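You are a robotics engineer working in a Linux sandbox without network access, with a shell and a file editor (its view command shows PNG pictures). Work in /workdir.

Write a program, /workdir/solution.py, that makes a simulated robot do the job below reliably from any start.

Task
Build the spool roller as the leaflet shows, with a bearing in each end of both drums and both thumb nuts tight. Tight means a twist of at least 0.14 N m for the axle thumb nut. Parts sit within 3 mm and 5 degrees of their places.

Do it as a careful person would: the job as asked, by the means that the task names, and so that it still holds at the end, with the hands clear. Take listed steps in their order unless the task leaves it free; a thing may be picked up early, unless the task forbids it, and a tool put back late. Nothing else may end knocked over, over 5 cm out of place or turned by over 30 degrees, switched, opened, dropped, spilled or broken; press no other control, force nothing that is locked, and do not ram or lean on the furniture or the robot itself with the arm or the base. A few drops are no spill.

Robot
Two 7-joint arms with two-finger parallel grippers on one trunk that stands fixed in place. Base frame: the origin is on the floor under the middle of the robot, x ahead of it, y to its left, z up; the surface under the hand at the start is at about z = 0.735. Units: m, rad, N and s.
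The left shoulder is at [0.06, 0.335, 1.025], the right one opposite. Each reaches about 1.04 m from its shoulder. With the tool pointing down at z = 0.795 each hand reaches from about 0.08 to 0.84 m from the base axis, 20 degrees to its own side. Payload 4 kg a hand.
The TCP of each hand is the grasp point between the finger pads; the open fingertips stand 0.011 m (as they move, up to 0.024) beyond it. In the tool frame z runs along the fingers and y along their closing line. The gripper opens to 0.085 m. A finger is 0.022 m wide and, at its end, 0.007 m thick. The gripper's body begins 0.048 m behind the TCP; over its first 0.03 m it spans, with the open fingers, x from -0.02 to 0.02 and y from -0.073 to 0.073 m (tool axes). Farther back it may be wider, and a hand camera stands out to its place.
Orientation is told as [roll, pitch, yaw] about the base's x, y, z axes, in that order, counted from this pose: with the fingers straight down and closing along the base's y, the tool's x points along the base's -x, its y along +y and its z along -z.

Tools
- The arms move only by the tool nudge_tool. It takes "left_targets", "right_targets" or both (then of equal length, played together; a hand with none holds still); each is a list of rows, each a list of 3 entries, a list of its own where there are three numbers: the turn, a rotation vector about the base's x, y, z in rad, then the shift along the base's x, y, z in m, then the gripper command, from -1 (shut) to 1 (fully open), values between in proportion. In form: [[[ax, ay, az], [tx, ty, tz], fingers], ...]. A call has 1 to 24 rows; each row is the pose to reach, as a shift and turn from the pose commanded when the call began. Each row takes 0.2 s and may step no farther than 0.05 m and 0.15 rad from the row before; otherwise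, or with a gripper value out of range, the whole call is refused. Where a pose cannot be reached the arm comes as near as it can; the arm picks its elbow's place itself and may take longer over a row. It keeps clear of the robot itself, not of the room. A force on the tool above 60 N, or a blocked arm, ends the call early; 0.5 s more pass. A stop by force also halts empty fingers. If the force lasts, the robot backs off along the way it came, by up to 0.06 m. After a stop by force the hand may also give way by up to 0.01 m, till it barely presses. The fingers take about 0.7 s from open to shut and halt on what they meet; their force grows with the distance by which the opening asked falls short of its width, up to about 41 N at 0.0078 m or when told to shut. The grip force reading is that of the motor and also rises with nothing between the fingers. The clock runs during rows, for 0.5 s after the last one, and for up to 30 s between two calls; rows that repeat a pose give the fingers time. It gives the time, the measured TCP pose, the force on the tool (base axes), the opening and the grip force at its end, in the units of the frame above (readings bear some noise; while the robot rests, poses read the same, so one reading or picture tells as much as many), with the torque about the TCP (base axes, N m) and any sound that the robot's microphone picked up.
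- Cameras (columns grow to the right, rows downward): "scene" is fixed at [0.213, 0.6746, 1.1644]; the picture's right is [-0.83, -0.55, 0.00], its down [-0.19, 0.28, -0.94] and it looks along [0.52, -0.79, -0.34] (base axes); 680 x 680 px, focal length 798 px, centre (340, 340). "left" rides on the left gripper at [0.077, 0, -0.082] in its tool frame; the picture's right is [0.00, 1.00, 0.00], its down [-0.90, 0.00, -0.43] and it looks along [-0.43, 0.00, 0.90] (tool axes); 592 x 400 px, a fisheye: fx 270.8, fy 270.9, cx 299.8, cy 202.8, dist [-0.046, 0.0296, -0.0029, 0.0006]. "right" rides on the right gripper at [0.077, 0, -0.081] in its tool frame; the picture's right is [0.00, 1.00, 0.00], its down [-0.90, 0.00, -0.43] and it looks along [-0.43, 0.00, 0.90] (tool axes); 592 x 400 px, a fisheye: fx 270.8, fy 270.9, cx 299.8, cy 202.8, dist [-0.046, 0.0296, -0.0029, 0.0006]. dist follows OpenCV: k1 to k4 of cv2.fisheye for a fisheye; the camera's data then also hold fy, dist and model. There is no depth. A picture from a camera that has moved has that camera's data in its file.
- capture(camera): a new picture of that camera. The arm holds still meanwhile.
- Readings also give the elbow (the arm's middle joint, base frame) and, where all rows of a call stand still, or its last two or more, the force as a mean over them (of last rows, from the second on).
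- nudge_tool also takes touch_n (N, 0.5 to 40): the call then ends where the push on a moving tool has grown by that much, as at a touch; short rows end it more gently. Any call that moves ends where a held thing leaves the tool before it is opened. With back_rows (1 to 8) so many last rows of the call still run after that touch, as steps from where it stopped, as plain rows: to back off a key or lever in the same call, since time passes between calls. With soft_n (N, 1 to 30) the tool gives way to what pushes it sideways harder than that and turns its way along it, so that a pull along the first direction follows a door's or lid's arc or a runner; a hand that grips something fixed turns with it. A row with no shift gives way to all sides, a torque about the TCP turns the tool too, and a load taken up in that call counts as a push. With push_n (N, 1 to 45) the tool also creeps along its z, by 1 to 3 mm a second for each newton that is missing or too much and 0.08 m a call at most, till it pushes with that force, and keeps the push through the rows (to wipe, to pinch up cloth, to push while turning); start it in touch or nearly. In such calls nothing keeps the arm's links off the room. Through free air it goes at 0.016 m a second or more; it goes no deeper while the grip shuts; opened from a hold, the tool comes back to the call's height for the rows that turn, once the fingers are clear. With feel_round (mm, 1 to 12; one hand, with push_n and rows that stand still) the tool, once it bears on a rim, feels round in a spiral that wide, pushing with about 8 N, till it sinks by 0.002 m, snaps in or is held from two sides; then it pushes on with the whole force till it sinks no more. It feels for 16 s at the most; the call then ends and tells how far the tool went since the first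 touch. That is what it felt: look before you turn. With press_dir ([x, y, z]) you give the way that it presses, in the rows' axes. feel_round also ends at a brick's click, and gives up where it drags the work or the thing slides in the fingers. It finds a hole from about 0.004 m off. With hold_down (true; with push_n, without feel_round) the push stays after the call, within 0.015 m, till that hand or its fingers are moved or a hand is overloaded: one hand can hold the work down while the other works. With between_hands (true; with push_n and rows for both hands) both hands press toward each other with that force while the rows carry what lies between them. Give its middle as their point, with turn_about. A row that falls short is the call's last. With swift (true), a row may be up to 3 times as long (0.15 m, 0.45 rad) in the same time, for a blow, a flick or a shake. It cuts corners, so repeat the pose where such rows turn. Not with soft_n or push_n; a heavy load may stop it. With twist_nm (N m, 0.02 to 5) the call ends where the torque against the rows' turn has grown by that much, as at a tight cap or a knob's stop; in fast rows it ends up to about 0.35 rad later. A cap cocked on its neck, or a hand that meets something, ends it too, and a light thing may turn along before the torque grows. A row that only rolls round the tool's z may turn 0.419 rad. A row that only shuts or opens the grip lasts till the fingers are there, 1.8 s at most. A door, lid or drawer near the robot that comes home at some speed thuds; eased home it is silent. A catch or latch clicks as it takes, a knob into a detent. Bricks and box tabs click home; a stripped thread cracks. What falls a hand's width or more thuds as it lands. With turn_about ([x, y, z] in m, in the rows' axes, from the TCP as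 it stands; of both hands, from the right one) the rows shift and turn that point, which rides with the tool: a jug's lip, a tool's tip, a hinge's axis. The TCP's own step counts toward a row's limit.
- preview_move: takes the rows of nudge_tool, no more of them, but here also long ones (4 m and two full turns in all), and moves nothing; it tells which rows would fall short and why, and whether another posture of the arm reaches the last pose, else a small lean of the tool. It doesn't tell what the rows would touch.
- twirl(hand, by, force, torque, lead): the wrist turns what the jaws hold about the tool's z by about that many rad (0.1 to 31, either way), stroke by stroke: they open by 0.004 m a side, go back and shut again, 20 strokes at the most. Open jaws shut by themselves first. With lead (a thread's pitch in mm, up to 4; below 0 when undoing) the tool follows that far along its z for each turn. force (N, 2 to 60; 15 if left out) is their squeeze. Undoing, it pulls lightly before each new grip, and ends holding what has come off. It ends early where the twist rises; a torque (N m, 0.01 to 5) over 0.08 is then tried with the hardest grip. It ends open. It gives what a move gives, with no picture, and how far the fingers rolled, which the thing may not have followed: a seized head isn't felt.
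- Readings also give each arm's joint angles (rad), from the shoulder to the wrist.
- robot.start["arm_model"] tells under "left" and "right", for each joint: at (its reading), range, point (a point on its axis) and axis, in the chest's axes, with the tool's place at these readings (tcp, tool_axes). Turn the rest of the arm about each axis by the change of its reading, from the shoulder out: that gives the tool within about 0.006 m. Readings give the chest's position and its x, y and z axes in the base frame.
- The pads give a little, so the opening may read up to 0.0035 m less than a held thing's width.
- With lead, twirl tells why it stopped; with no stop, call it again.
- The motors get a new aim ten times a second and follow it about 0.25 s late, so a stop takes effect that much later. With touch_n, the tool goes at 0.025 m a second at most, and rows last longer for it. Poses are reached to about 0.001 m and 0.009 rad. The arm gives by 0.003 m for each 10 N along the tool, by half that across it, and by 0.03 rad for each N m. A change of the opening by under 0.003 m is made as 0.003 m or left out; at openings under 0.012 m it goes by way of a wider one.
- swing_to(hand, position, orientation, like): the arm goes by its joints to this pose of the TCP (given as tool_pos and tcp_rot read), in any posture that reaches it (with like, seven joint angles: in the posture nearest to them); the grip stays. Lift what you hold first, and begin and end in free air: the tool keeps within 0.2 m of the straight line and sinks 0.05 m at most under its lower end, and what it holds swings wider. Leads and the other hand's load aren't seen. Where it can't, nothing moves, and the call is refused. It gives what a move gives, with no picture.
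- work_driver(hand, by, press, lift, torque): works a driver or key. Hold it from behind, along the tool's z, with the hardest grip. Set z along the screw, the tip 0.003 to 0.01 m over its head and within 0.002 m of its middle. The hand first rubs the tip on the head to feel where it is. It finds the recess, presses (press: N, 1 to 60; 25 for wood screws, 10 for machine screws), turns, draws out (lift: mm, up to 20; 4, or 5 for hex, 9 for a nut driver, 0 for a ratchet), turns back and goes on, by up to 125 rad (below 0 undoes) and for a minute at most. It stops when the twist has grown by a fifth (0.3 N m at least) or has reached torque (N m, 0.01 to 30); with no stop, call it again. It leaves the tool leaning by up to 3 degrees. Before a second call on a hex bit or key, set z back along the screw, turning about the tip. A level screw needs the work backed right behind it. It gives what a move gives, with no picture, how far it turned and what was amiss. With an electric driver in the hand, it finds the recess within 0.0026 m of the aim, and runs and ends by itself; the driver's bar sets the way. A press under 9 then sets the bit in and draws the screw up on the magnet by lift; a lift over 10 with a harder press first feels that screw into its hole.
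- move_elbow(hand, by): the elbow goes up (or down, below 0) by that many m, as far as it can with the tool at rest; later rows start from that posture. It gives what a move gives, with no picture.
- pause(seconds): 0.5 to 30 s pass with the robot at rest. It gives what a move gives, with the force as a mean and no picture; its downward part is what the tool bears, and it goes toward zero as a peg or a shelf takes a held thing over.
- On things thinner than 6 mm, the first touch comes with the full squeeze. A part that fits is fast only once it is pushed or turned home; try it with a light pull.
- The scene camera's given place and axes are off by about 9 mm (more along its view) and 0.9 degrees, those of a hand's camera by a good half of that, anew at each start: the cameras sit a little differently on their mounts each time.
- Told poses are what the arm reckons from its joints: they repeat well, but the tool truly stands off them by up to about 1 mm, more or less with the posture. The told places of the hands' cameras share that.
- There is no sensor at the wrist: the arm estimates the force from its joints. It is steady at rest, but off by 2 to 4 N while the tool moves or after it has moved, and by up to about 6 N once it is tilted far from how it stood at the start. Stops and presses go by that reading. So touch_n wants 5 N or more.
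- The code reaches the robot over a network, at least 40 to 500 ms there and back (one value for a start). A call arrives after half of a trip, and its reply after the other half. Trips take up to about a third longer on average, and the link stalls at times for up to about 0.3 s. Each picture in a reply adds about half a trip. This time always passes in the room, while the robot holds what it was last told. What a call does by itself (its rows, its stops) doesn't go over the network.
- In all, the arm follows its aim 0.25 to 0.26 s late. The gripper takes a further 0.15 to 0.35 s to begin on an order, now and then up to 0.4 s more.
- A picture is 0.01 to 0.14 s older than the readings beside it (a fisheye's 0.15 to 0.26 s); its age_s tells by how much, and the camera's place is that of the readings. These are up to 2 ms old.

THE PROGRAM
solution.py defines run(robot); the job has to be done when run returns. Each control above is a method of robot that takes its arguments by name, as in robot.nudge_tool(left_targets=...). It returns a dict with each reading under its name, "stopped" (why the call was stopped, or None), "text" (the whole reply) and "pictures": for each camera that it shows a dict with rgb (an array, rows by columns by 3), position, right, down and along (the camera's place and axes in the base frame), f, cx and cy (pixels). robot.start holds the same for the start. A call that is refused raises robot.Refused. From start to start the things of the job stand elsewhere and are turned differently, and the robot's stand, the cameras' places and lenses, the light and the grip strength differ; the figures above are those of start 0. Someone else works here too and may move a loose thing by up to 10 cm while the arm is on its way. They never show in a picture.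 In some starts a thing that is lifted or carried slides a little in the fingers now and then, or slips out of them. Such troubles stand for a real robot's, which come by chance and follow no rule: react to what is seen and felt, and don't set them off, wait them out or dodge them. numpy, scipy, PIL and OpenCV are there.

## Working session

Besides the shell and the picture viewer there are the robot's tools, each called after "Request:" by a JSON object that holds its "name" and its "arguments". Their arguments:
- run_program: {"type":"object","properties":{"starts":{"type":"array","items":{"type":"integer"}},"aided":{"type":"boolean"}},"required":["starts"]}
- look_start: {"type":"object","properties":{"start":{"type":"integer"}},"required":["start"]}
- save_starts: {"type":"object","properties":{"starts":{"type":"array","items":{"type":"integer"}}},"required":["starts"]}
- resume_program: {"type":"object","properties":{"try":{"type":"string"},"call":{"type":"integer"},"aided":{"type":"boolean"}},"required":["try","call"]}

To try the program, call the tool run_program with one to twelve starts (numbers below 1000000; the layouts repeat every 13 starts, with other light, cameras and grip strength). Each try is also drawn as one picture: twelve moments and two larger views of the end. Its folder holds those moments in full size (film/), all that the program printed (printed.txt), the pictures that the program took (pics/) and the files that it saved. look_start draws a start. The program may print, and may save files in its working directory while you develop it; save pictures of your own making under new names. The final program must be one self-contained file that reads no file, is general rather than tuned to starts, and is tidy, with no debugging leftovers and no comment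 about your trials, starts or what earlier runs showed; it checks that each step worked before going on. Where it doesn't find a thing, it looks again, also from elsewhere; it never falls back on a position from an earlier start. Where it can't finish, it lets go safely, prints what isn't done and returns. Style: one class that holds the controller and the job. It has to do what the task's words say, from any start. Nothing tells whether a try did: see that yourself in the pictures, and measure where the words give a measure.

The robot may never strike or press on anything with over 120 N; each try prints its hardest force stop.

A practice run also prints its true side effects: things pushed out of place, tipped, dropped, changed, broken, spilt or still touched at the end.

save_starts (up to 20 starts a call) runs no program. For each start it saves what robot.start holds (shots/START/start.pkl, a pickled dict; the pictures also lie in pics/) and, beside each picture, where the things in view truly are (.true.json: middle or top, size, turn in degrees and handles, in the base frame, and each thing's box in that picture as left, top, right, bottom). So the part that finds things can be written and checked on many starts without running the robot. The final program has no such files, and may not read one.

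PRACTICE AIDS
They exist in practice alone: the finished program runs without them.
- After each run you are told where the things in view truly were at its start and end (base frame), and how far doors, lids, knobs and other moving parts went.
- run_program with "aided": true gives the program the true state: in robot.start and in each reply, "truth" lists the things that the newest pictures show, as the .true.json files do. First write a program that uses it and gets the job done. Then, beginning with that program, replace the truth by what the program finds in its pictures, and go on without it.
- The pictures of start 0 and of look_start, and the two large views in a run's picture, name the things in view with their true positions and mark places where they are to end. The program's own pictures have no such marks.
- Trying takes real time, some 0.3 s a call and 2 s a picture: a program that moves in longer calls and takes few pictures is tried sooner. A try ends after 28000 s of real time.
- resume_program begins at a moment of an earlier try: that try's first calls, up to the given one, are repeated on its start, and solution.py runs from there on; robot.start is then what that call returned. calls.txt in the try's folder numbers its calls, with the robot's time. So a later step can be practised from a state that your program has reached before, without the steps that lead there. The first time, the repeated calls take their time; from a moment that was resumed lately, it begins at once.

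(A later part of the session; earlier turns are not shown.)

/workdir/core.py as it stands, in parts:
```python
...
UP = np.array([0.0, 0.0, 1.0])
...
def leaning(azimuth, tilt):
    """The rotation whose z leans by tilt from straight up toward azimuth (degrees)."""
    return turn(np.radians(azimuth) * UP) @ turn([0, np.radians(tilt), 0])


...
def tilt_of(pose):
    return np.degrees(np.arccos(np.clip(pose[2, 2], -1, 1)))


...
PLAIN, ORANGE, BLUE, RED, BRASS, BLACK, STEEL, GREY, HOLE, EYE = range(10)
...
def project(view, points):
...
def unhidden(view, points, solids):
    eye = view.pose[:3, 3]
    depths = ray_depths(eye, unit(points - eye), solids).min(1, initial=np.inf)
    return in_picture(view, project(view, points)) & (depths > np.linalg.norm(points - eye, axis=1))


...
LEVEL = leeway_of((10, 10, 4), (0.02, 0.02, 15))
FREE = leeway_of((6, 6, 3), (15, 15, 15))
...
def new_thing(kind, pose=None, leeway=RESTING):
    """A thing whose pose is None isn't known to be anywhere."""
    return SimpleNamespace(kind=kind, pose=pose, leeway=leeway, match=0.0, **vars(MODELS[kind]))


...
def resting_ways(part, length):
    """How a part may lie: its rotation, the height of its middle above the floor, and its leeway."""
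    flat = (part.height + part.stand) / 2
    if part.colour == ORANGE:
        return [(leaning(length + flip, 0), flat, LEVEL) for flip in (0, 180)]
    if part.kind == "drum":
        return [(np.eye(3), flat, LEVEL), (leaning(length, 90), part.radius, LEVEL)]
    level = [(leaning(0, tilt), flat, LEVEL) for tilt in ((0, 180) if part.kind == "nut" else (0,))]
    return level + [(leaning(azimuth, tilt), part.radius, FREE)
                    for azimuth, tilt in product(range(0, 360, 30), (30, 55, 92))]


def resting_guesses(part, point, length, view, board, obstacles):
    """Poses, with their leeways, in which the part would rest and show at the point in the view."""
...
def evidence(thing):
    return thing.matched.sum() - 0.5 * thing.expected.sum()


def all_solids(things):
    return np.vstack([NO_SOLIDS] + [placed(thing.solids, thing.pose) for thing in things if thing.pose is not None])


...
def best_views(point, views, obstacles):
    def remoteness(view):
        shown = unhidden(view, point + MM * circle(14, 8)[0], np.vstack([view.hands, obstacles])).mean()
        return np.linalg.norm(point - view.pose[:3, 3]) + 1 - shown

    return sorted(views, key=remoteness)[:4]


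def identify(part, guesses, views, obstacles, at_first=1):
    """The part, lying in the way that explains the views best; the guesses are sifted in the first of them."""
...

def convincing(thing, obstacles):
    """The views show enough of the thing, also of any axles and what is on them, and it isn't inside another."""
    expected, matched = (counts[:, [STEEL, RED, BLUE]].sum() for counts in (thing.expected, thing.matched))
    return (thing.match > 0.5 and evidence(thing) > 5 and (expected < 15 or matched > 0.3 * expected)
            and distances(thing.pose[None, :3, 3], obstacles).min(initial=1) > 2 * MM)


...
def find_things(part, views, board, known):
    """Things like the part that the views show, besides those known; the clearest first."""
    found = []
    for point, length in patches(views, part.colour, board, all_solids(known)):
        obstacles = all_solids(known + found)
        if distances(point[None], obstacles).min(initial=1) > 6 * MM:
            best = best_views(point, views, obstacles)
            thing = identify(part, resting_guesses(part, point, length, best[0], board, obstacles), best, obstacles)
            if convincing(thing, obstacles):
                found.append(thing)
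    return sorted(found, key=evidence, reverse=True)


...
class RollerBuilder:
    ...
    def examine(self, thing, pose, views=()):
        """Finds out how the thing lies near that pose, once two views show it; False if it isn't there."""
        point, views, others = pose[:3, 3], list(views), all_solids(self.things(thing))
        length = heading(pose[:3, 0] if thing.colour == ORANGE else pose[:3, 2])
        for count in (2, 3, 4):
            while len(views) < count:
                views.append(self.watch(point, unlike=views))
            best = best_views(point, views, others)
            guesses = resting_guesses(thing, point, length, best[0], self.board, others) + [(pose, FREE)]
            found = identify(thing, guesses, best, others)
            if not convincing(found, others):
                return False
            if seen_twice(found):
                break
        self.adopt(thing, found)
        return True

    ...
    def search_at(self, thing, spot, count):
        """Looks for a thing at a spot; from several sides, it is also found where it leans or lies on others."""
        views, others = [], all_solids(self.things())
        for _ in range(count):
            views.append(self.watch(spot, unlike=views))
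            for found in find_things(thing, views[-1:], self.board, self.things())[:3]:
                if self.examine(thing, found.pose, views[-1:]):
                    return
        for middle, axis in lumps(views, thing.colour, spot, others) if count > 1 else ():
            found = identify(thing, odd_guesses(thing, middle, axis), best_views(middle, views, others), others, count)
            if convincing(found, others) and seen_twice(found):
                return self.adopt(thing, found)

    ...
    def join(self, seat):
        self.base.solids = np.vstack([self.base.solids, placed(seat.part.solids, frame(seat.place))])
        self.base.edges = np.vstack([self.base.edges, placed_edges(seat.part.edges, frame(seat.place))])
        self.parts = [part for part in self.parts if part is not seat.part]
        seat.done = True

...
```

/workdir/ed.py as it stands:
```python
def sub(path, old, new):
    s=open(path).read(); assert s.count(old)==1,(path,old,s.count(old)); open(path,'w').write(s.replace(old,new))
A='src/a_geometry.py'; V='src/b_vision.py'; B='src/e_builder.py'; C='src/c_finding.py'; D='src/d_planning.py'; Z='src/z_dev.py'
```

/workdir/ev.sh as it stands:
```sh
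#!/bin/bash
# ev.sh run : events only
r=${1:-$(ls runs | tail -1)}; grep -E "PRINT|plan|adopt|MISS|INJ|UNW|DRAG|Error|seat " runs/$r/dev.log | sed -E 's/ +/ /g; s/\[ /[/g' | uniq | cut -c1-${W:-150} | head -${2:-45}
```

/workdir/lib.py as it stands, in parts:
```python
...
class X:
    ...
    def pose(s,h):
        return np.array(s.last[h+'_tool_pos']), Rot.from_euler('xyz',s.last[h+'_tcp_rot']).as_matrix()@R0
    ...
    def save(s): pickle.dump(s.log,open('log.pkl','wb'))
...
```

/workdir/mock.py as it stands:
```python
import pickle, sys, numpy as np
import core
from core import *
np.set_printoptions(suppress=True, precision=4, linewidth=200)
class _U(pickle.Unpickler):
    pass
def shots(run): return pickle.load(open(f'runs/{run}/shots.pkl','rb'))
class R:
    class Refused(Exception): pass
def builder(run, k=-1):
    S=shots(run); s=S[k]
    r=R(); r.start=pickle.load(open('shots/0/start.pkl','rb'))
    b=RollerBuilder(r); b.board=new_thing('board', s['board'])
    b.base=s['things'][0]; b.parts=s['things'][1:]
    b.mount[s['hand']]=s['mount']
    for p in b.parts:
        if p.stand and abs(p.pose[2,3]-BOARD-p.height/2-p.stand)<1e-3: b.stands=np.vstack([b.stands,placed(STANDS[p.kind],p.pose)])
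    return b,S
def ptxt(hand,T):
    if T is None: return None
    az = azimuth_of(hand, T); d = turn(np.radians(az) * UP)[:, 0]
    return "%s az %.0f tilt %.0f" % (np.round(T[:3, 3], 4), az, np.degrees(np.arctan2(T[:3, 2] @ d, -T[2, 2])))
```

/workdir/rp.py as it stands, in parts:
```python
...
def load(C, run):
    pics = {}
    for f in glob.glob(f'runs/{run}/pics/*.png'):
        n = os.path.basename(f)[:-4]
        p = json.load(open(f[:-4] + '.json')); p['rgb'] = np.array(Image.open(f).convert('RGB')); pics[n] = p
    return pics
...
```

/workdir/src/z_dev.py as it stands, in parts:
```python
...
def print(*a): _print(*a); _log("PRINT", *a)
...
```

Request:
{"name": "resume_program", "arguments": {"try": "045_start304", "call": 583, "aided": true}}

```text
start 304: the program ran to its end; ended at 1740 s after 203 calls; force stops 0; side effects: none; picture: runs/047_start304/film.png
truly, at the start (base frame, m): drum bearing middle [0.635, 0.155, 0.756], turned -90.0 degrees; roller drum middle [0.577, 0.248, 0.783], turned -91.0 degrees; drum bearing middle [0.655, 0.215, 0.756], turned -90.0 degrees; drum bearing middle [0.635, -0.115, 0.756], turned -90.0 degrees; roller drum middle [0.773, -0.237, 0.783], turned 52.0 degrees; drum bearing middle [0.655, -0.175, 0.756], turned -90.0 degrees; loose cheek middle [0.786, 0.02, 0.758], turned -90.0 degrees; axle thumb nut middle [0.582, 0.114, 0.753], turned -73.0 degrees; axle thumb nut middle [0.562, -0.103, 0.753], turned -90.0 degrees; axle cheek middle [0.666, 0.02, 0.794], turned -90.0 degrees; spool roller kit board middle [0.705, 0.02, 0.746], turned -90.0 degrees
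truly, at the end (base frame, m): roller drum middle [0.67, 0.071, 0.791], turned -92.0 degrees; roller drum middle [0.667, -0.029, 0.791], turned -47.0 degrees; loose cheek middle [0.665, 0.021, 0.832], turned -92.0 degrees; axle thumb nut middle [0.671, 0.071, 0.844], turned 52.0 degrees; axle thumb nut middle [0.655, -0.056, 0.759], turned -83.0 degrees; axle cheek middle [0.665, 0.021, 0.794], turned -92.0 degrees; spool roller kit board middle [0.705, 0.02, 0.746], turned -90.0 degrees
thumb nut 2: the nut isn't where it was left
thumb nut 2: no hand can reach the nut
thumb nut 2: no hand can reach the nut
thumb nut 2: no hand can reach the nut
thumb nut 2: no hand can reach the nut
thumb nut 2: no hand can reach the nut
thumb nut 2: no hand can reach the nut
thumb nut 2: no hand can reach the nut
gave up on the thumb nut 2
Not done: thumb nut 2
```

```bash
cd /workdir; cp final_v2.py solution.py; W=170 ./ev.sh $(ls runs | tail -1) 50
```

```text
 adopt axle cheek match 0.88 at [0.6678 0.0199 0.7495] lean 0.0 yaw -92.5 TRUE err [-1.2 -1. 0. ] tilt 0 yaw -92.0
 seat None nut match 0.11 at [0.6657 -0.0291 0.8381] lean 0.0 yaw -92.5 moved [-0. -0. -5.3] [-0. -0. -0.] TRUE err [10.7 26.9 79.1] tilt 144 yaw -83.0
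 UNWIND left [1.248, 0.524, 0.532, 2.042, -2.391, -0.112, 1.827]
 UNWOUND [0.4734 0.329 1.1494] az 0 tilt 0 [0.012, 0.239, 0.023, 1.25, -0.01, 1.653, 0.009] None
 UNWIND left [0.103, 0.625, 0.293, 1.763, 2.339, -1.234, -0.686]
 UNWOUND [0.4738 0.3283 1.1492] az 0 tilt 0 [-0.026, 0.239, -0.038, 1.253, 0.009, 1.646, -0.01] None
 adopt nut match 0.64 at [0.6567 -0.0517 0.7559] lean 90.8 yaw 80.5 TRUE err [1.7 4.3 -3.1] tilt 144 yaw -83.0
PRINT thumb nut 2: the nut isn't where it was left
 adopt axle cheek match 0.88 at [0.6681 0.0202 0.7495] lean 0.0 yaw -92.4 TRUE err [-0.9 -0.6 0. ] tilt 0 yaw -92.0
 seat None nut match 0.12 at [0.6655 -0.0293 0.8514] lean 0.0 yaw -92.5 moved [0. -0.1 7.9] [0. 0. 0.] TRUE err [10.5 26.7 92.4] tilt 144 yaw -83.0
 UNWIND left [1.285, 0.522, 0.578, 2.068, -2.351, -0.086, 1.787]
 UNWOUND [0.4739 0.3286 1.1494] az 0 tilt 0 [-0.024, 0.239, -0.033, 1.251, 0.009, 1.646, -0.009] None
 adopt nut match 0.58 at [0.8557 0.0204 0.7572] lean 120.6 yaw -17.4 TRUE err [184.7 -50.6 -86.8] tilt 0 yaw 52.0
 adopt nut match 0.56 at [0.8572 0.0161 0.7441] lean 57.7 yaw 0.4 TRUE err [202.2 72.1 -14.9] tilt 144 yaw -83.0
 plan 0.0s to lean 0 None
 plan 1.0s to lean 90 None
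 plan 0.0s to lean 180 None
 plan 1.0s to lean 0 ROUGH None
 DRAG nut [0.8572 0.0161 0.7441]
 plan 0.0s to lean 0 None
 plan 1.0s to lean 90 None
 plan 0.0s to lean 180 None
 plan 1.0s to lean 0 ROUGH None
 plan 0.9s to lean 0 ROUGH None
 plan 0.0s to lean 0 None
 plan 0.7s to lean 90 None
 plan 0.0s to lean 180 None
 plan 0.7s to lean 0 ROUGH None
 plan 0.6s to lean 0 ROUGH None
 plan 0.7s to lean 0 ROUGH None
 plan 0.0s to lean 0 None
 plan 0.7s to lean 90 None
 plan 0.0s to lean 180 None
 plan 0.7s to lean 0 ROUGH None
 plan 0.0s to lean 0 None
 plan 0.7s to lean 90 None
 plan 0.0s to lean 180 None
 plan 0.7s to lean 0 ROUGH None
PRINT thumb nut 2: no hand can reach the nut
 adopt axle cheek match 0.88 at [0.6681 0.0207 0.7495] lean 0.0 yaw -92.5 TRUE err [-0.9 -0.1 -0. ] tilt 0 yaw -92.0
 adopt nut match 0.57 at [0.8568 0.0206 0.7459] lean 58.3 yaw -37.8 TRUE err [185.8 -50.4 -98.1] tilt 0 yaw 52.0
 adopt nut match 0.57 at [0.8569 0.0226 0.7454] lean 57.9 yaw -37.4 TRUE err [185.9 -48.4 -98.6] tilt 0 yaw 52.0
 plan 0.0s to lean 0 None
 plan 1.0s to lean 90 None
 plan 0.0s to lean 180 None
 plan 1.0s to lean 0 ROUGH None
 DRAG nut [0.8569 0.0226 0.7454]
 plan 0.0s to lean 0 None
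 plan 0.7s to lean 90 None
 plan 0.0s to lean 180 None
```

```bash
cd /workdir; grep -nE "look #|adopt|PRINT" runs/047_start304/dev.log | sed -E 's/ elbow.*//; s/TRUE.*//; s/ +/ /g' | cut -d: -f2- | cut -c1-60 | head -48 | tr '\n' ';'; cat > t72.py <<'E'
from mock import *
from PIL import Image
S=shots('047_start304'); tiles=[]
for P in (np.array([0.655,-0.056,0.759]),np.array([0.856,0.02,0.752])):
    row=[]
    for k,s in enumerate(S):
        v=s['view']; px=project(v,P); d=np.linalg.norm(P-v.pose[:3,3])
        if d<0.3 and unhidden(v,P[None]+0.014*UP,np.vstack([v.hands,all_solids(s['things'][:1])]))[0] and len(row)<8:
            im=cv2.resize(cv2.getRectSubPix(v.picture['rgb'],(72,72),tuple(map(float,px))),None,fx=3,fy=3,interpolation=cv2.INTER_CUBIC)
            cv2.putText(im,f'{k} {d:.2f}',(2,14),0,.5,(255,255,0),1); row.append(im)
    while len(row)<8: row.append(np.zeros((216,216,3),np.uint8))
    tiles.append(np.hstack(row))
Image.fromarray(np.vstack(tiles)).save('/tmp/ph.png')
E
python t72.py
```

```text
 look #0 left (watch); look #1 left (watch); adopt axle cheek match 0.88 at [0.6678 0.0199 0.7495] lean ; look #2 left (watch); look #3 left (watch); look #4 right (watch); look #5 left (watch); look #6 left (watch); look #7 left (watch); look #8 left (watch); look #9 right (watch); look #10 left (watch); look #11 left (watch); look #12 left (watch); look #13 left (watch); look #14 left (watch); look #15 left (watch); look #16 left (watch); look #17 left (watch); look #18 left (watch); look #19 right (watch); adopt nut match 0.64 at [ 0.6567 -0.0517 0.7559] lean 90.8 ; look #20 right (watch); look #21 left (watch);PRINT thumb nut 2: the nut isn't where it was left; look #22 left (watch); look #23 left (watch); adopt axle cheek match 0.88 at [0.6681 0.0202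 0.7495] lean ; look #24 left (watch); look #25 left (watch); look #26 right (watch); look #27 left (watch); look #28 left (watch); look #29 right (watch); look #30 left (watch); look #31 right (watch); look #32 left (watch); adopt nut match 0.58 at [0.8557 0.0204 0.7572] lean 120.6 y; look #33 left (watch); look #34 right (watch); adopt nut match 0.56 at [0.8572 0.0161 0.7441] lean 57.7 ya;PRINT thumb nut 2: no hand can reach the nut; look #35 left (watch); look #36 left (watch); adopt axle cheek match 0.88 at [0.6681 0.0207 0.7495] lean ; look #37 left (watch); look #38 right (watch); adopt nut match 0.57 at [0.8568 0.0206 0.7459] lean 58.3 ya;
```

View /tmp/ph.png

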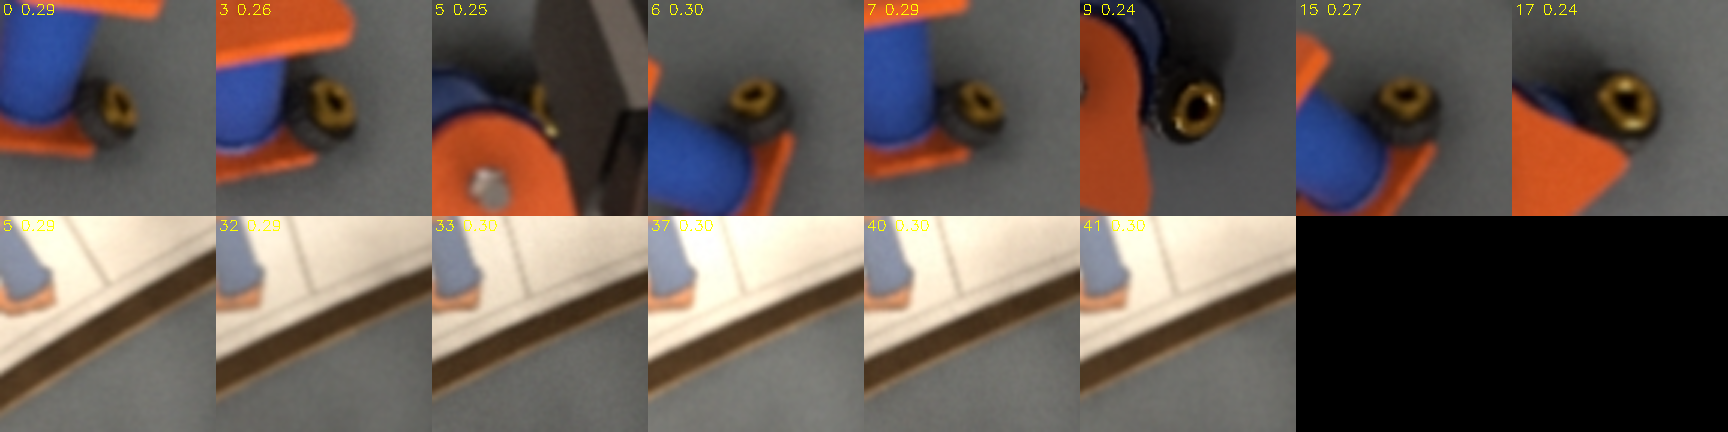

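```bash
cd /workdir; grep -n "convincing(" src/*.py | cut -c1-150; cat > e7.py <<'E'
from ed import *
sub(C, '''    level = [(leaning(0, tilt), flat, LEVEL) for tilt in ((0, 180) if part.kind == "nut" else (0,))]
    return level + [(leaning(azimuth, tilt), part.radius, FREE)
                    for azimuth, tilt in product(range(0, 360, 30), (30, 55, 92))]
''', '''    level, aslant = ((0, 180), (30, 55, 92, 140)) if part.kind == "nut" else ((0,), (30, 55, 92))
    return ([(leaning(0, tilt), flat, LEVEL) for tilt in level]
            + [(leaning(azimuth, tilt), part.radius, FREE) for azimuth, tilt in product(range(0, 360, 30), aslant)])
''')
sub(C, '''def convincing(thing, obstacles):
    """The views show enough of the thing, also of any axles and what is on them, and it isn't inside another."""
    expected, matched = (counts[:, [STEEL, RED, BLUE]].sum() for counts in (thing.expected, thing.matched))
    return (thing.match > 0.5 and evidence(thing) > 5 and (expected < 15 or matched > 0.3 * expected)
''', '''def convincing(thing, board, obstacles):
    """The views show enough of the thing, also of any axles and what is on them, and it isn't inside another.

    The shadow between the board and the leaflet looks much like a nut, so a nut has to show more clearly there.
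    """
    expected, matched = (counts[:, [STEEL, RED, BLUE]].sum() for counts in (thing.expected, thing.matched))
    least = 0.7 if thing.kind == "nut" and (np.linalg.inv(board.pose) @ thing.pose)[1, 3] > 0.135 else 0.5
    return (thing.match > least and evidence(thing) > 5 and (expected < 15 or matched > 0.3 * expected)
''')
sub(C, 'if convincing(thing, obstacles):', 'if convincing(thing, board, obstacles):')
sub(B, 'if not convincing(found, others):', 'if not convincing(found, self.board, others):')
sub(B, 'if convincing(found, others) and', 'if convincing(found, self.board, others) and')
E
python e7.py; cat src/[a-y]_*.py > core.py; cat > t73.py <<'E'
from mock import *
import final_v2 as O, core as N, rp
S=shots('047_start304'); board=new_thing('board',S[0]['board']); base=S[20]['things'][0]; others=all_solids([base])
P=np.array([0.6567,-0.0517,0.7559])
for ks in ((20,21),(3,4),(25,26),(9,15),(17,19),(0,9)):
    out=[]
    for C in (O,N):
        t=C.new_thing('nut'); best=C.best_views(P,[S[k]['view'] for k in ks],others)
        f=C.identify(t,C.resting_guesses(t,P,0,best[0],board,others),best,others)
        out.append('tilt %3.0f match %.2f err %.1f'%(tilt_of(f.pose),f.match,np.linalg.norm(f.pose[:3,3]-(0.656,-0.057,0.759))*1e3))
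    print(ks,' | '.join(out))
for k in (3,4,5,25,26,31,32):
    print(k,[[(t.pose[:2,3].round(3).tolist(),round(tilt_of(t.pose)),round(float(t.match),2)) for t in C.find_things(C.new_thing('nut'),[S[k]['view']],board,[base])] for C in (O,N)])
for run in rp.RUNS:
    d=pickle.load(open(f'/tmp/rp_{run}.pkl','rb'))
    for i,t in enumerate(d['nuts']):
        y=(np.linalg.inv(d['board'].pose)@t.pose)[1,3]
        if i>1 or y>0.12: print(run,i,'board y %.3f match %.2f'%(y,t.match))
E
OMP_NUM_THREADS=1 timeout 200 python t73.py
```

```text
src/c_finding.py:199:def convincing(thing, obstacles):
src/c_finding.py:218:            if convincing(thing, obstacles):
src/e_builder.py:258:            if not convincing(found, others):
src/e_builder.py:280:            if convincing(found, others) and seen_twice(found):
(20, 21) tilt   0 match 0.58 err 13.6 | tilt   0 match 0.58 err 13.6
(3, 4) tilt 140 match 0.63 err 2.1 | tilt 143 match 0.66 err 2.1
(25, 26) tilt 142 match 0.68 err 2.2 | tilt 143 match 0.67 err 2.1
(9, 15) tilt 180 match 0.59 err 5.7 | tilt 144 match 0.81 err 3.0
(17, 19) tilt 180 match 0.53 err 1.8 | tilt 116 match 0.58 err 10.1
(0, 9) tilt 180 match 0.52 err 3.4 | tilt 144 match 0.80 err 2.8
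3 [[([0.739, 0.103], 69, 0.7)], [([0.739, 0.103], 69, 0.7)]]
4 [[([0.863, -0.109], 43, 0.71), ([0.526, -0.192], 94, 0.77)], [([0.863, -0.109], 43, 0.71), ([0.526, -0.192], 94, 0.77)]]
5 [[([0.85, 0.021], 61, 0.58), ([0.854, 0.042], 117, 0.58), ([0.85, -0.002], 61, 0.55), ([0.85, 0.085], 58, 0.55)], []]
25 [[([0.52, -0.06], 95, 0.76), ([0.739, 0.103], 68, 0.71)], [([0.52, -0.06], 95, 0.76), ([0.739, 0.103], 68, 0.71)]]
26 [[([0.52, -0.194], 96, 0.77)], [([0.52, -0.194], 96, 0.77)]]
31 [[([0.862, 0.012], 121, 0.69), ([0.663, 0.157], 99, 0.7), ([0.851, 0.04], 56, 0.55)], [([0.663, 0.157], 99, 0.7), ([0.557, -0.087], 145, 0.68)]]
32 [[([0.851, 0.143], 56, 0.57), ([0.86, 0.02], 118, 0.55), ([0.85, 0.128], 56, 0.55), ([0.854, 0.106], 116, 0.54)], []]
040_start200 2 board y 0.146 match 0.53
040_start200 3 board y 0.144 match 0.51
040_start203 2 board y 0.084 match 0.56
040_start211 2 board y 0.152 match 0.60
041_start213 2 board y 0.145 match 0.53
041_start216 2 board y 0.083 match 0.55
041_start218 2 board y 0.147 match 0.55
041_start218 3 board y 0.086 match 0.65
041_start218 4 board y -0.032 match 0.58
041_start221 2 board y 0.084 match 0.65
041_start225 2 board y 0.116 match 0.73
```

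```bash
cd /workdir && md5sum solution.py final_v2.py core.py && cat build.sh && ls && wc -l core.py final_v2.py && awk 'length>120' core.py | wc -l
```

```text
5971f03ffc6fcf013947eb03b923553d  solution.py
5971f03ffc6fcf013947eb03b923553d  final_v2.py
8cfcbe9738e505e21c22d3e25fee3385  core.py
#!/bin/bash
cd /workdir; cat src/[a-y]_*.py > core.py; cat core.py src/z_dev.py > solution.py
[ -n "$1" ] && echo "$1" >> solution.py
python -c "import ast;ast.parse(open('solution.py').read())"
__pycache__
build.sh
cases.pkl
core.py
d10.npy
dr.sh
dv.py
e1.py
e2.py
e3.py
e4.py
e5.py
e6.py
e7.py
ed.py
ev.sh
final_v1.py
final_v2.py
geo.py
h304.pkl
hook1.txt
hook2.txt
hook3.txt
hook4.txt
hook5.txt
kin.py
last.sh
lg.sh
lib.py
lib_rays.txt
m1.py
mock.py
mont.py
mounts.pkl
normal.pkl
pics
probe.py
rp.py
rs.sh
runs
shots
show.py
slips.py
solution.py
src
src_bak1
src_bak2
src_bak3
src_bak4
src_bak5
src_wip0
start0
summ.py
sv.py
t1.py
t10.py
t11.py
t12.py
t13.py
t14.py
t2.py
t20.py
t21.py
t3.py
t30.py
t31.py
t32.py
t33.py
t34.py
t35.py
t36.py
t37.py
t38.py
t39.py
t4.py
t40.py
t41.py
t42.py
t43.py
t44.py
t45.py
t46.py
t47.py
t48.py
t49.py
t5.py
t50.py
t6.py
t60.py
t61.py
t62.py
t63.py
t64.py
t65.py
t66.py
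t67.py
t68.py
t7.py
t70.py
t71.py
t72.py
t73.py
t8.py
t9.py
tw.py
v
  1860 core.py
  1842 final_v2.py
  3702 total
0
```

```bash
cd /workdir && diff final_v2.py core.py
```

```text
623,625c623,625
<     level = [(leaning(0, tilt), flat, LEVEL) for tilt in ((0, 180) if part.kind == "nut" else (0,))]
<     return level + [(leaning(azimuth, tilt), part.radius, FREE)
<                     for azimuth, tilt in product(range(0, 360, 30), (30, 55, 92))]
---
>     level, aslant = ((0, 180), (30, 55, 92, 140)) if part.kind == "nut" else ((0,), (30, 55, 92))
>     return ([(leaning(0, tilt), flat, LEVEL) for tilt in level]
>             + [(leaning(azimuth, tilt), part.radius, FREE) for azimuth, tilt in product(range(0, 360, 30), aslant)])
711,712c711,715
< def convincing(thing, obstacles):
<     """The views show enough of the thing, also of any axles and what is on them, and it isn't inside another."""
---
> def convincing(thing, board, obstacles):
>     """The views show enough of the thing, also of any axles and what is on them, and it isn't inside another.
> 
>     The shadow between the board and the leaflet looks much like a nut, so a nut has to show more clearly there.
>     """
714c717,718
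<     return (thing.match > 0.5 and evidence(thing) > 5 and (expected < 15 or matched > 0.3 * expected)
---
>     least = 0.7 if thing.kind == "nut" and (np.linalg.inv(board.pose) @ thing.pose)[1, 3] > 0.135 else 0.5
>     return (thing.match > least and evidence(thing) > 5 and (expected < 15 or matched > 0.3 * expected)
730c734
<             if convincing(thing, obstacles):
---
>             if convincing(thing, board, obstacles):
894c898,899
<             room = np.min([gaps(hand, nudged(pose, way * share), balls, solids) for share in (0, 0.15, 0.5, 1)], 0)
---
>             shares = np.linspace(0, 1, 2 + int(np.linalg.norm(way) / (15 * MM)))
>             room = np.min([gaps(hand, nudged(pose, way * share), balls, solids) for share in shares], 0)
1218c1223
<             if not convincing(found, others):
---
>             if not convincing(found, self.board, others):
1240c1245
<             if convincing(found, others) and seen_twice(found):
---
>             if convincing(found, self.board, others) and seen_twice(found):
1368a1374,1385
>     def draw_out(self, hand):
>         """Draws the held part aside if, lifted straight up, it would catch under the roller's top."""
>         def room(shift, balls, solids):
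>             return min(gaps(hand, shifted(self.aim[hand], shift + lift * MM * UP), balls, solids).min()
>                        for lift in range(20, 111, 10))
> 
>         part, roller, solids = self.held[hand], all_solids([self.base]), self.obstacles()[2:]
>         if room(0, load_balls(part, part.grip), roller[roller[:, 7] != STEEL]) < 4 * MM:
>             shifts = np.vstack([circle(length * MM, 12)[0] for length in (12, 24, 36)])
>             shift = max(shifts, key=lambda shift: min(room(shift, self.body(hand), solids), 8 * MM))
>             self.feel(hand, shifted(self.aim[hand], shift + 10 * MM * UP), 8)
> 
1389a1407
>         self.draw_out(hand)
```

```bash
cd /workdir && cat hook5.txt && ./build.sh "$(cat hook5.txt)" && cat ev.sh
```

```text
RESUME='/workdir/runs/042_start214/state_thumb_nut_2.pkl'
def HOOK(b):
    b.board.pose, corr = pickle.load(open('/workdir/h304.pkl', 'rb'))
    b.reading = b.robot.pause(seconds=0.5)
    b.aim = {h: b.tool(h) for h in HANDS}; b.opening = {h: b.width(h) for h in HANDS}
    b.cameras = dict(b.cameras)
    for h in HANDS:
        b.cameras[h] = b.robot.capture(camera=h)["pictures"][h]
        b.mount[h] = np.linalg.inv(b.tool(h)) @ camera_pose(b.cameras[h]) @ corr[h]
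    nut = b.parts[0]; nut.pose = None; nut.last_seen = np.array([0.66, -0.058, 0.76])
_rearrange, _draw = Dev.rearrange, Dev.draw_out
def _once(self, parts, hands):
    _rearrange(self, parts, hands)
    if clearance(parts[0], all_solids([self.base])) > 0.03:
        for s in self.seats: s.done = True
        self.find_again(self.base, self.base.pose); raise SystemError("dev stop")
def _drawn(self, hand):
    before = self.aim[hand]; _draw(self, hand); _log("    DRAG drawn by", np.round((self.aim[hand] - before)[:3, 3] * 1e3, 1))
Dev.rearrange, Dev.draw_out = _once, _drawn
#!/bin/bash
# ev.sh run : events only
r=${1:-$(ls runs | tail -1)}; grep -E "PRINT|plan|adopt|MISS|INJ|UNW|DRAG|Error|seat " runs/$r/dev.log | sed -E 's/ +/ /g; s/\[ /[/g' | uniq | cut -c1-${W:-150} | head -${2:-45}
```

Request:
{"name": "resume_program", "arguments": {"try": "045_start304", "call": 583, "aided": true}}

```text
start 304: the program ran to its end; ended at 1381 s after 115 calls; force stops 0; side effects: none; picture: runs/048_start304/film.png
truly, at the start (base frame, m): drum bearing middle [0.635, 0.155, 0.756], turned -90.0 degrees; roller drum middle [0.577, 0.248, 0.783], turned -91.0 degrees; drum bearing middle [0.655, 0.215, 0.756], turned -90.0 degrees; drum bearing middle [0.635, -0.115, 0.756], turned -90.0 degrees; roller drum middle [0.773, -0.237, 0.783], turned 52.0 degrees; drum bearing middle [0.655, -0.175, 0.756], turned -90.0 degrees; loose cheek middle [0.786, 0.02, 0.758], turned -90.0 degrees; axle thumb nut middle [0.582, 0.114, 0.753], turned -73.0 degrees; axle thumb nut middle [0.562, -0.103, 0.753], turned -90.0 degrees; axle cheek middle [0.666, 0.02, 0.794], turned -90.0 degrees; spool roller kit board middle [0.705, 0.02, 0.746], turned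 -90.0 degrees
truly, at the end (base frame, m): roller drum middle [0.67, 0.071, 0.791], turned -92.0 degrees; roller drum middle [0.667, -0.029, 0.791], turned -47.0 degrees; loose cheek middle [0.665, 0.021, 0.832], turned -92.0 degrees; axle thumb nut middle [0.671, 0.071, 0.844], turned 52.0 degrees; axle thumb nut middle [0.478, -0.054, 0.742], turned -75.0 degrees; axle cheek middle [0.665, 0.021, 0.794], turned -92.0 degrees; spool roller kit board middle [0.705, 0.02, 0.746], turned -90.0 degrees; leaflet middle [0.966, 0.014, 0.868], turned -91.0 degrees

    (self.fit_nut if seat.kind == "nut" else self.fit_plain_part)(seat)
    ~~~~~~~~~~~~~~~~~~~~~~~~~~~~~~~~~~~~~~~~~~~~~~~~~~~~~~~~~~~~~^^^^^^
  File "solution.py", line 1789, in fit_nut
    self.start_nut(seat, stroke)
    ~~~~~~~~~~~~~~^^^^^^^^^^^^^^
  File "solution.py", line 1764, in start_nut
    hand = self.fetch(seat, on_tip(), {stroke.tilt: 0}, [stroke.hand])
  File "solution.py", line 1577, in fetch
    self.rearrange(parts, hands)
    ~~~~~~~~~~~~~~^^^^^^^^^^^^^^
  File "solution.py", line 2000, in _once
    self.find_again(self.base, self.base.pose); raise SystemError("dev stop")
                                                ^^^^^^^^^^^^^^^^^^^^^^^^^^^^^
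SystemError: dev stop
```

```bash
cd /workdir && cp final_v2.py solution.py; ./ev.sh 048_start304 60
```

```text
 adopt axle cheek match 0.88 at [0.668 0.0201 0.7495] lean 0.0 yaw -92.4 TRUE err [-1. -0.8 0. ] tilt 0 yaw -92.0
 seat None nut match 0.11 at [0.6654 -0.0295 0.8384] lean 0.0 yaw -92.5 moved [-0. -0. -5.1] [0. -0. -0.] TRUE err [10.4 26.5 79.4] tilt 144 yaw -83.0
 adopt nut match 0.70 at [0.6564 -0.056 0.7587] lean 145.2 yaw -124.0 TRUE err [1.4 -0. -0.3] tilt 144 yaw -83.0
 adopt nut match 0.68 at [0.6547 -0.0559 0.7579] lean 145.7 yaw -63.9 TRUE err [-0.3 0.1 -1.1] tilt 144 yaw -83.0
 plan 0.0s to lean 0 None
 plan 1.3s to lean 90 None
 plan 1.2s to lean 180 None
 plan 2.9s to lean 0 ROUGH None
 plan 2.9s to lean 0 ROUGH nut right cost 6.91 [0.6547 -0.0737 0.7735] az -90 tilt -40 point [1. 0. 19.5]
 DRAG drawn by [-17. -17. 10.]
 adopt nut match 0.77 at [0.4781 -0.0538 0.742 ] lean 180.0 yaw -179.0 TRUE err [0.1 0.2 0. ] tilt 180 yaw -75.0
 adopt axle cheek match 0.89 at [0.6682 0.0197 0.7495] lean 0.0 yaw -92.4 TRUE err [-0.8 -1.1 0. ] tilt 0 yaw -92.0
 self.find_again(self.base, self.base.pose); raise SystemError("dev stop")
SystemError: dev stop
```

View /workdir/runs/048_start304/film.png

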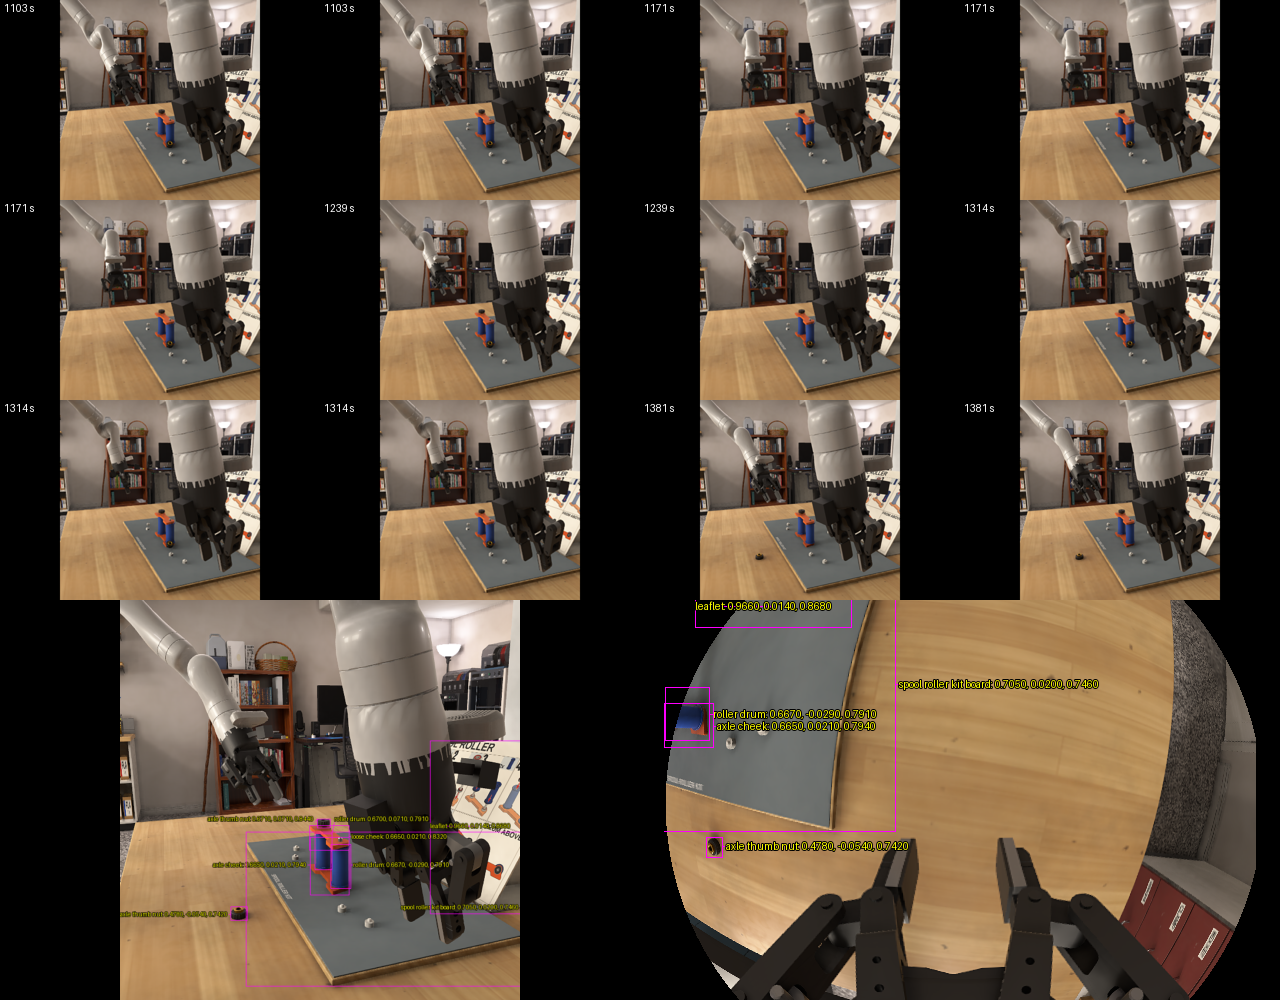

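```bash
cd /workdir && ./build.sh && cp core.py solution.py && cp core.py final_v3.py && md5sum solution.py final_v3.py && awk 'length>120' solution.py | wc -l && python -m pyflakes solution.py 2>/dev/null; grep -nE "open\(|pickle|truth|_log|TODO" solution.py
```

```text
8cfcbe9738e505e21c22d3e25fee3385  solution.py
8cfcbe9738e505e21c22d3e25fee3385  final_v3.py
0
```

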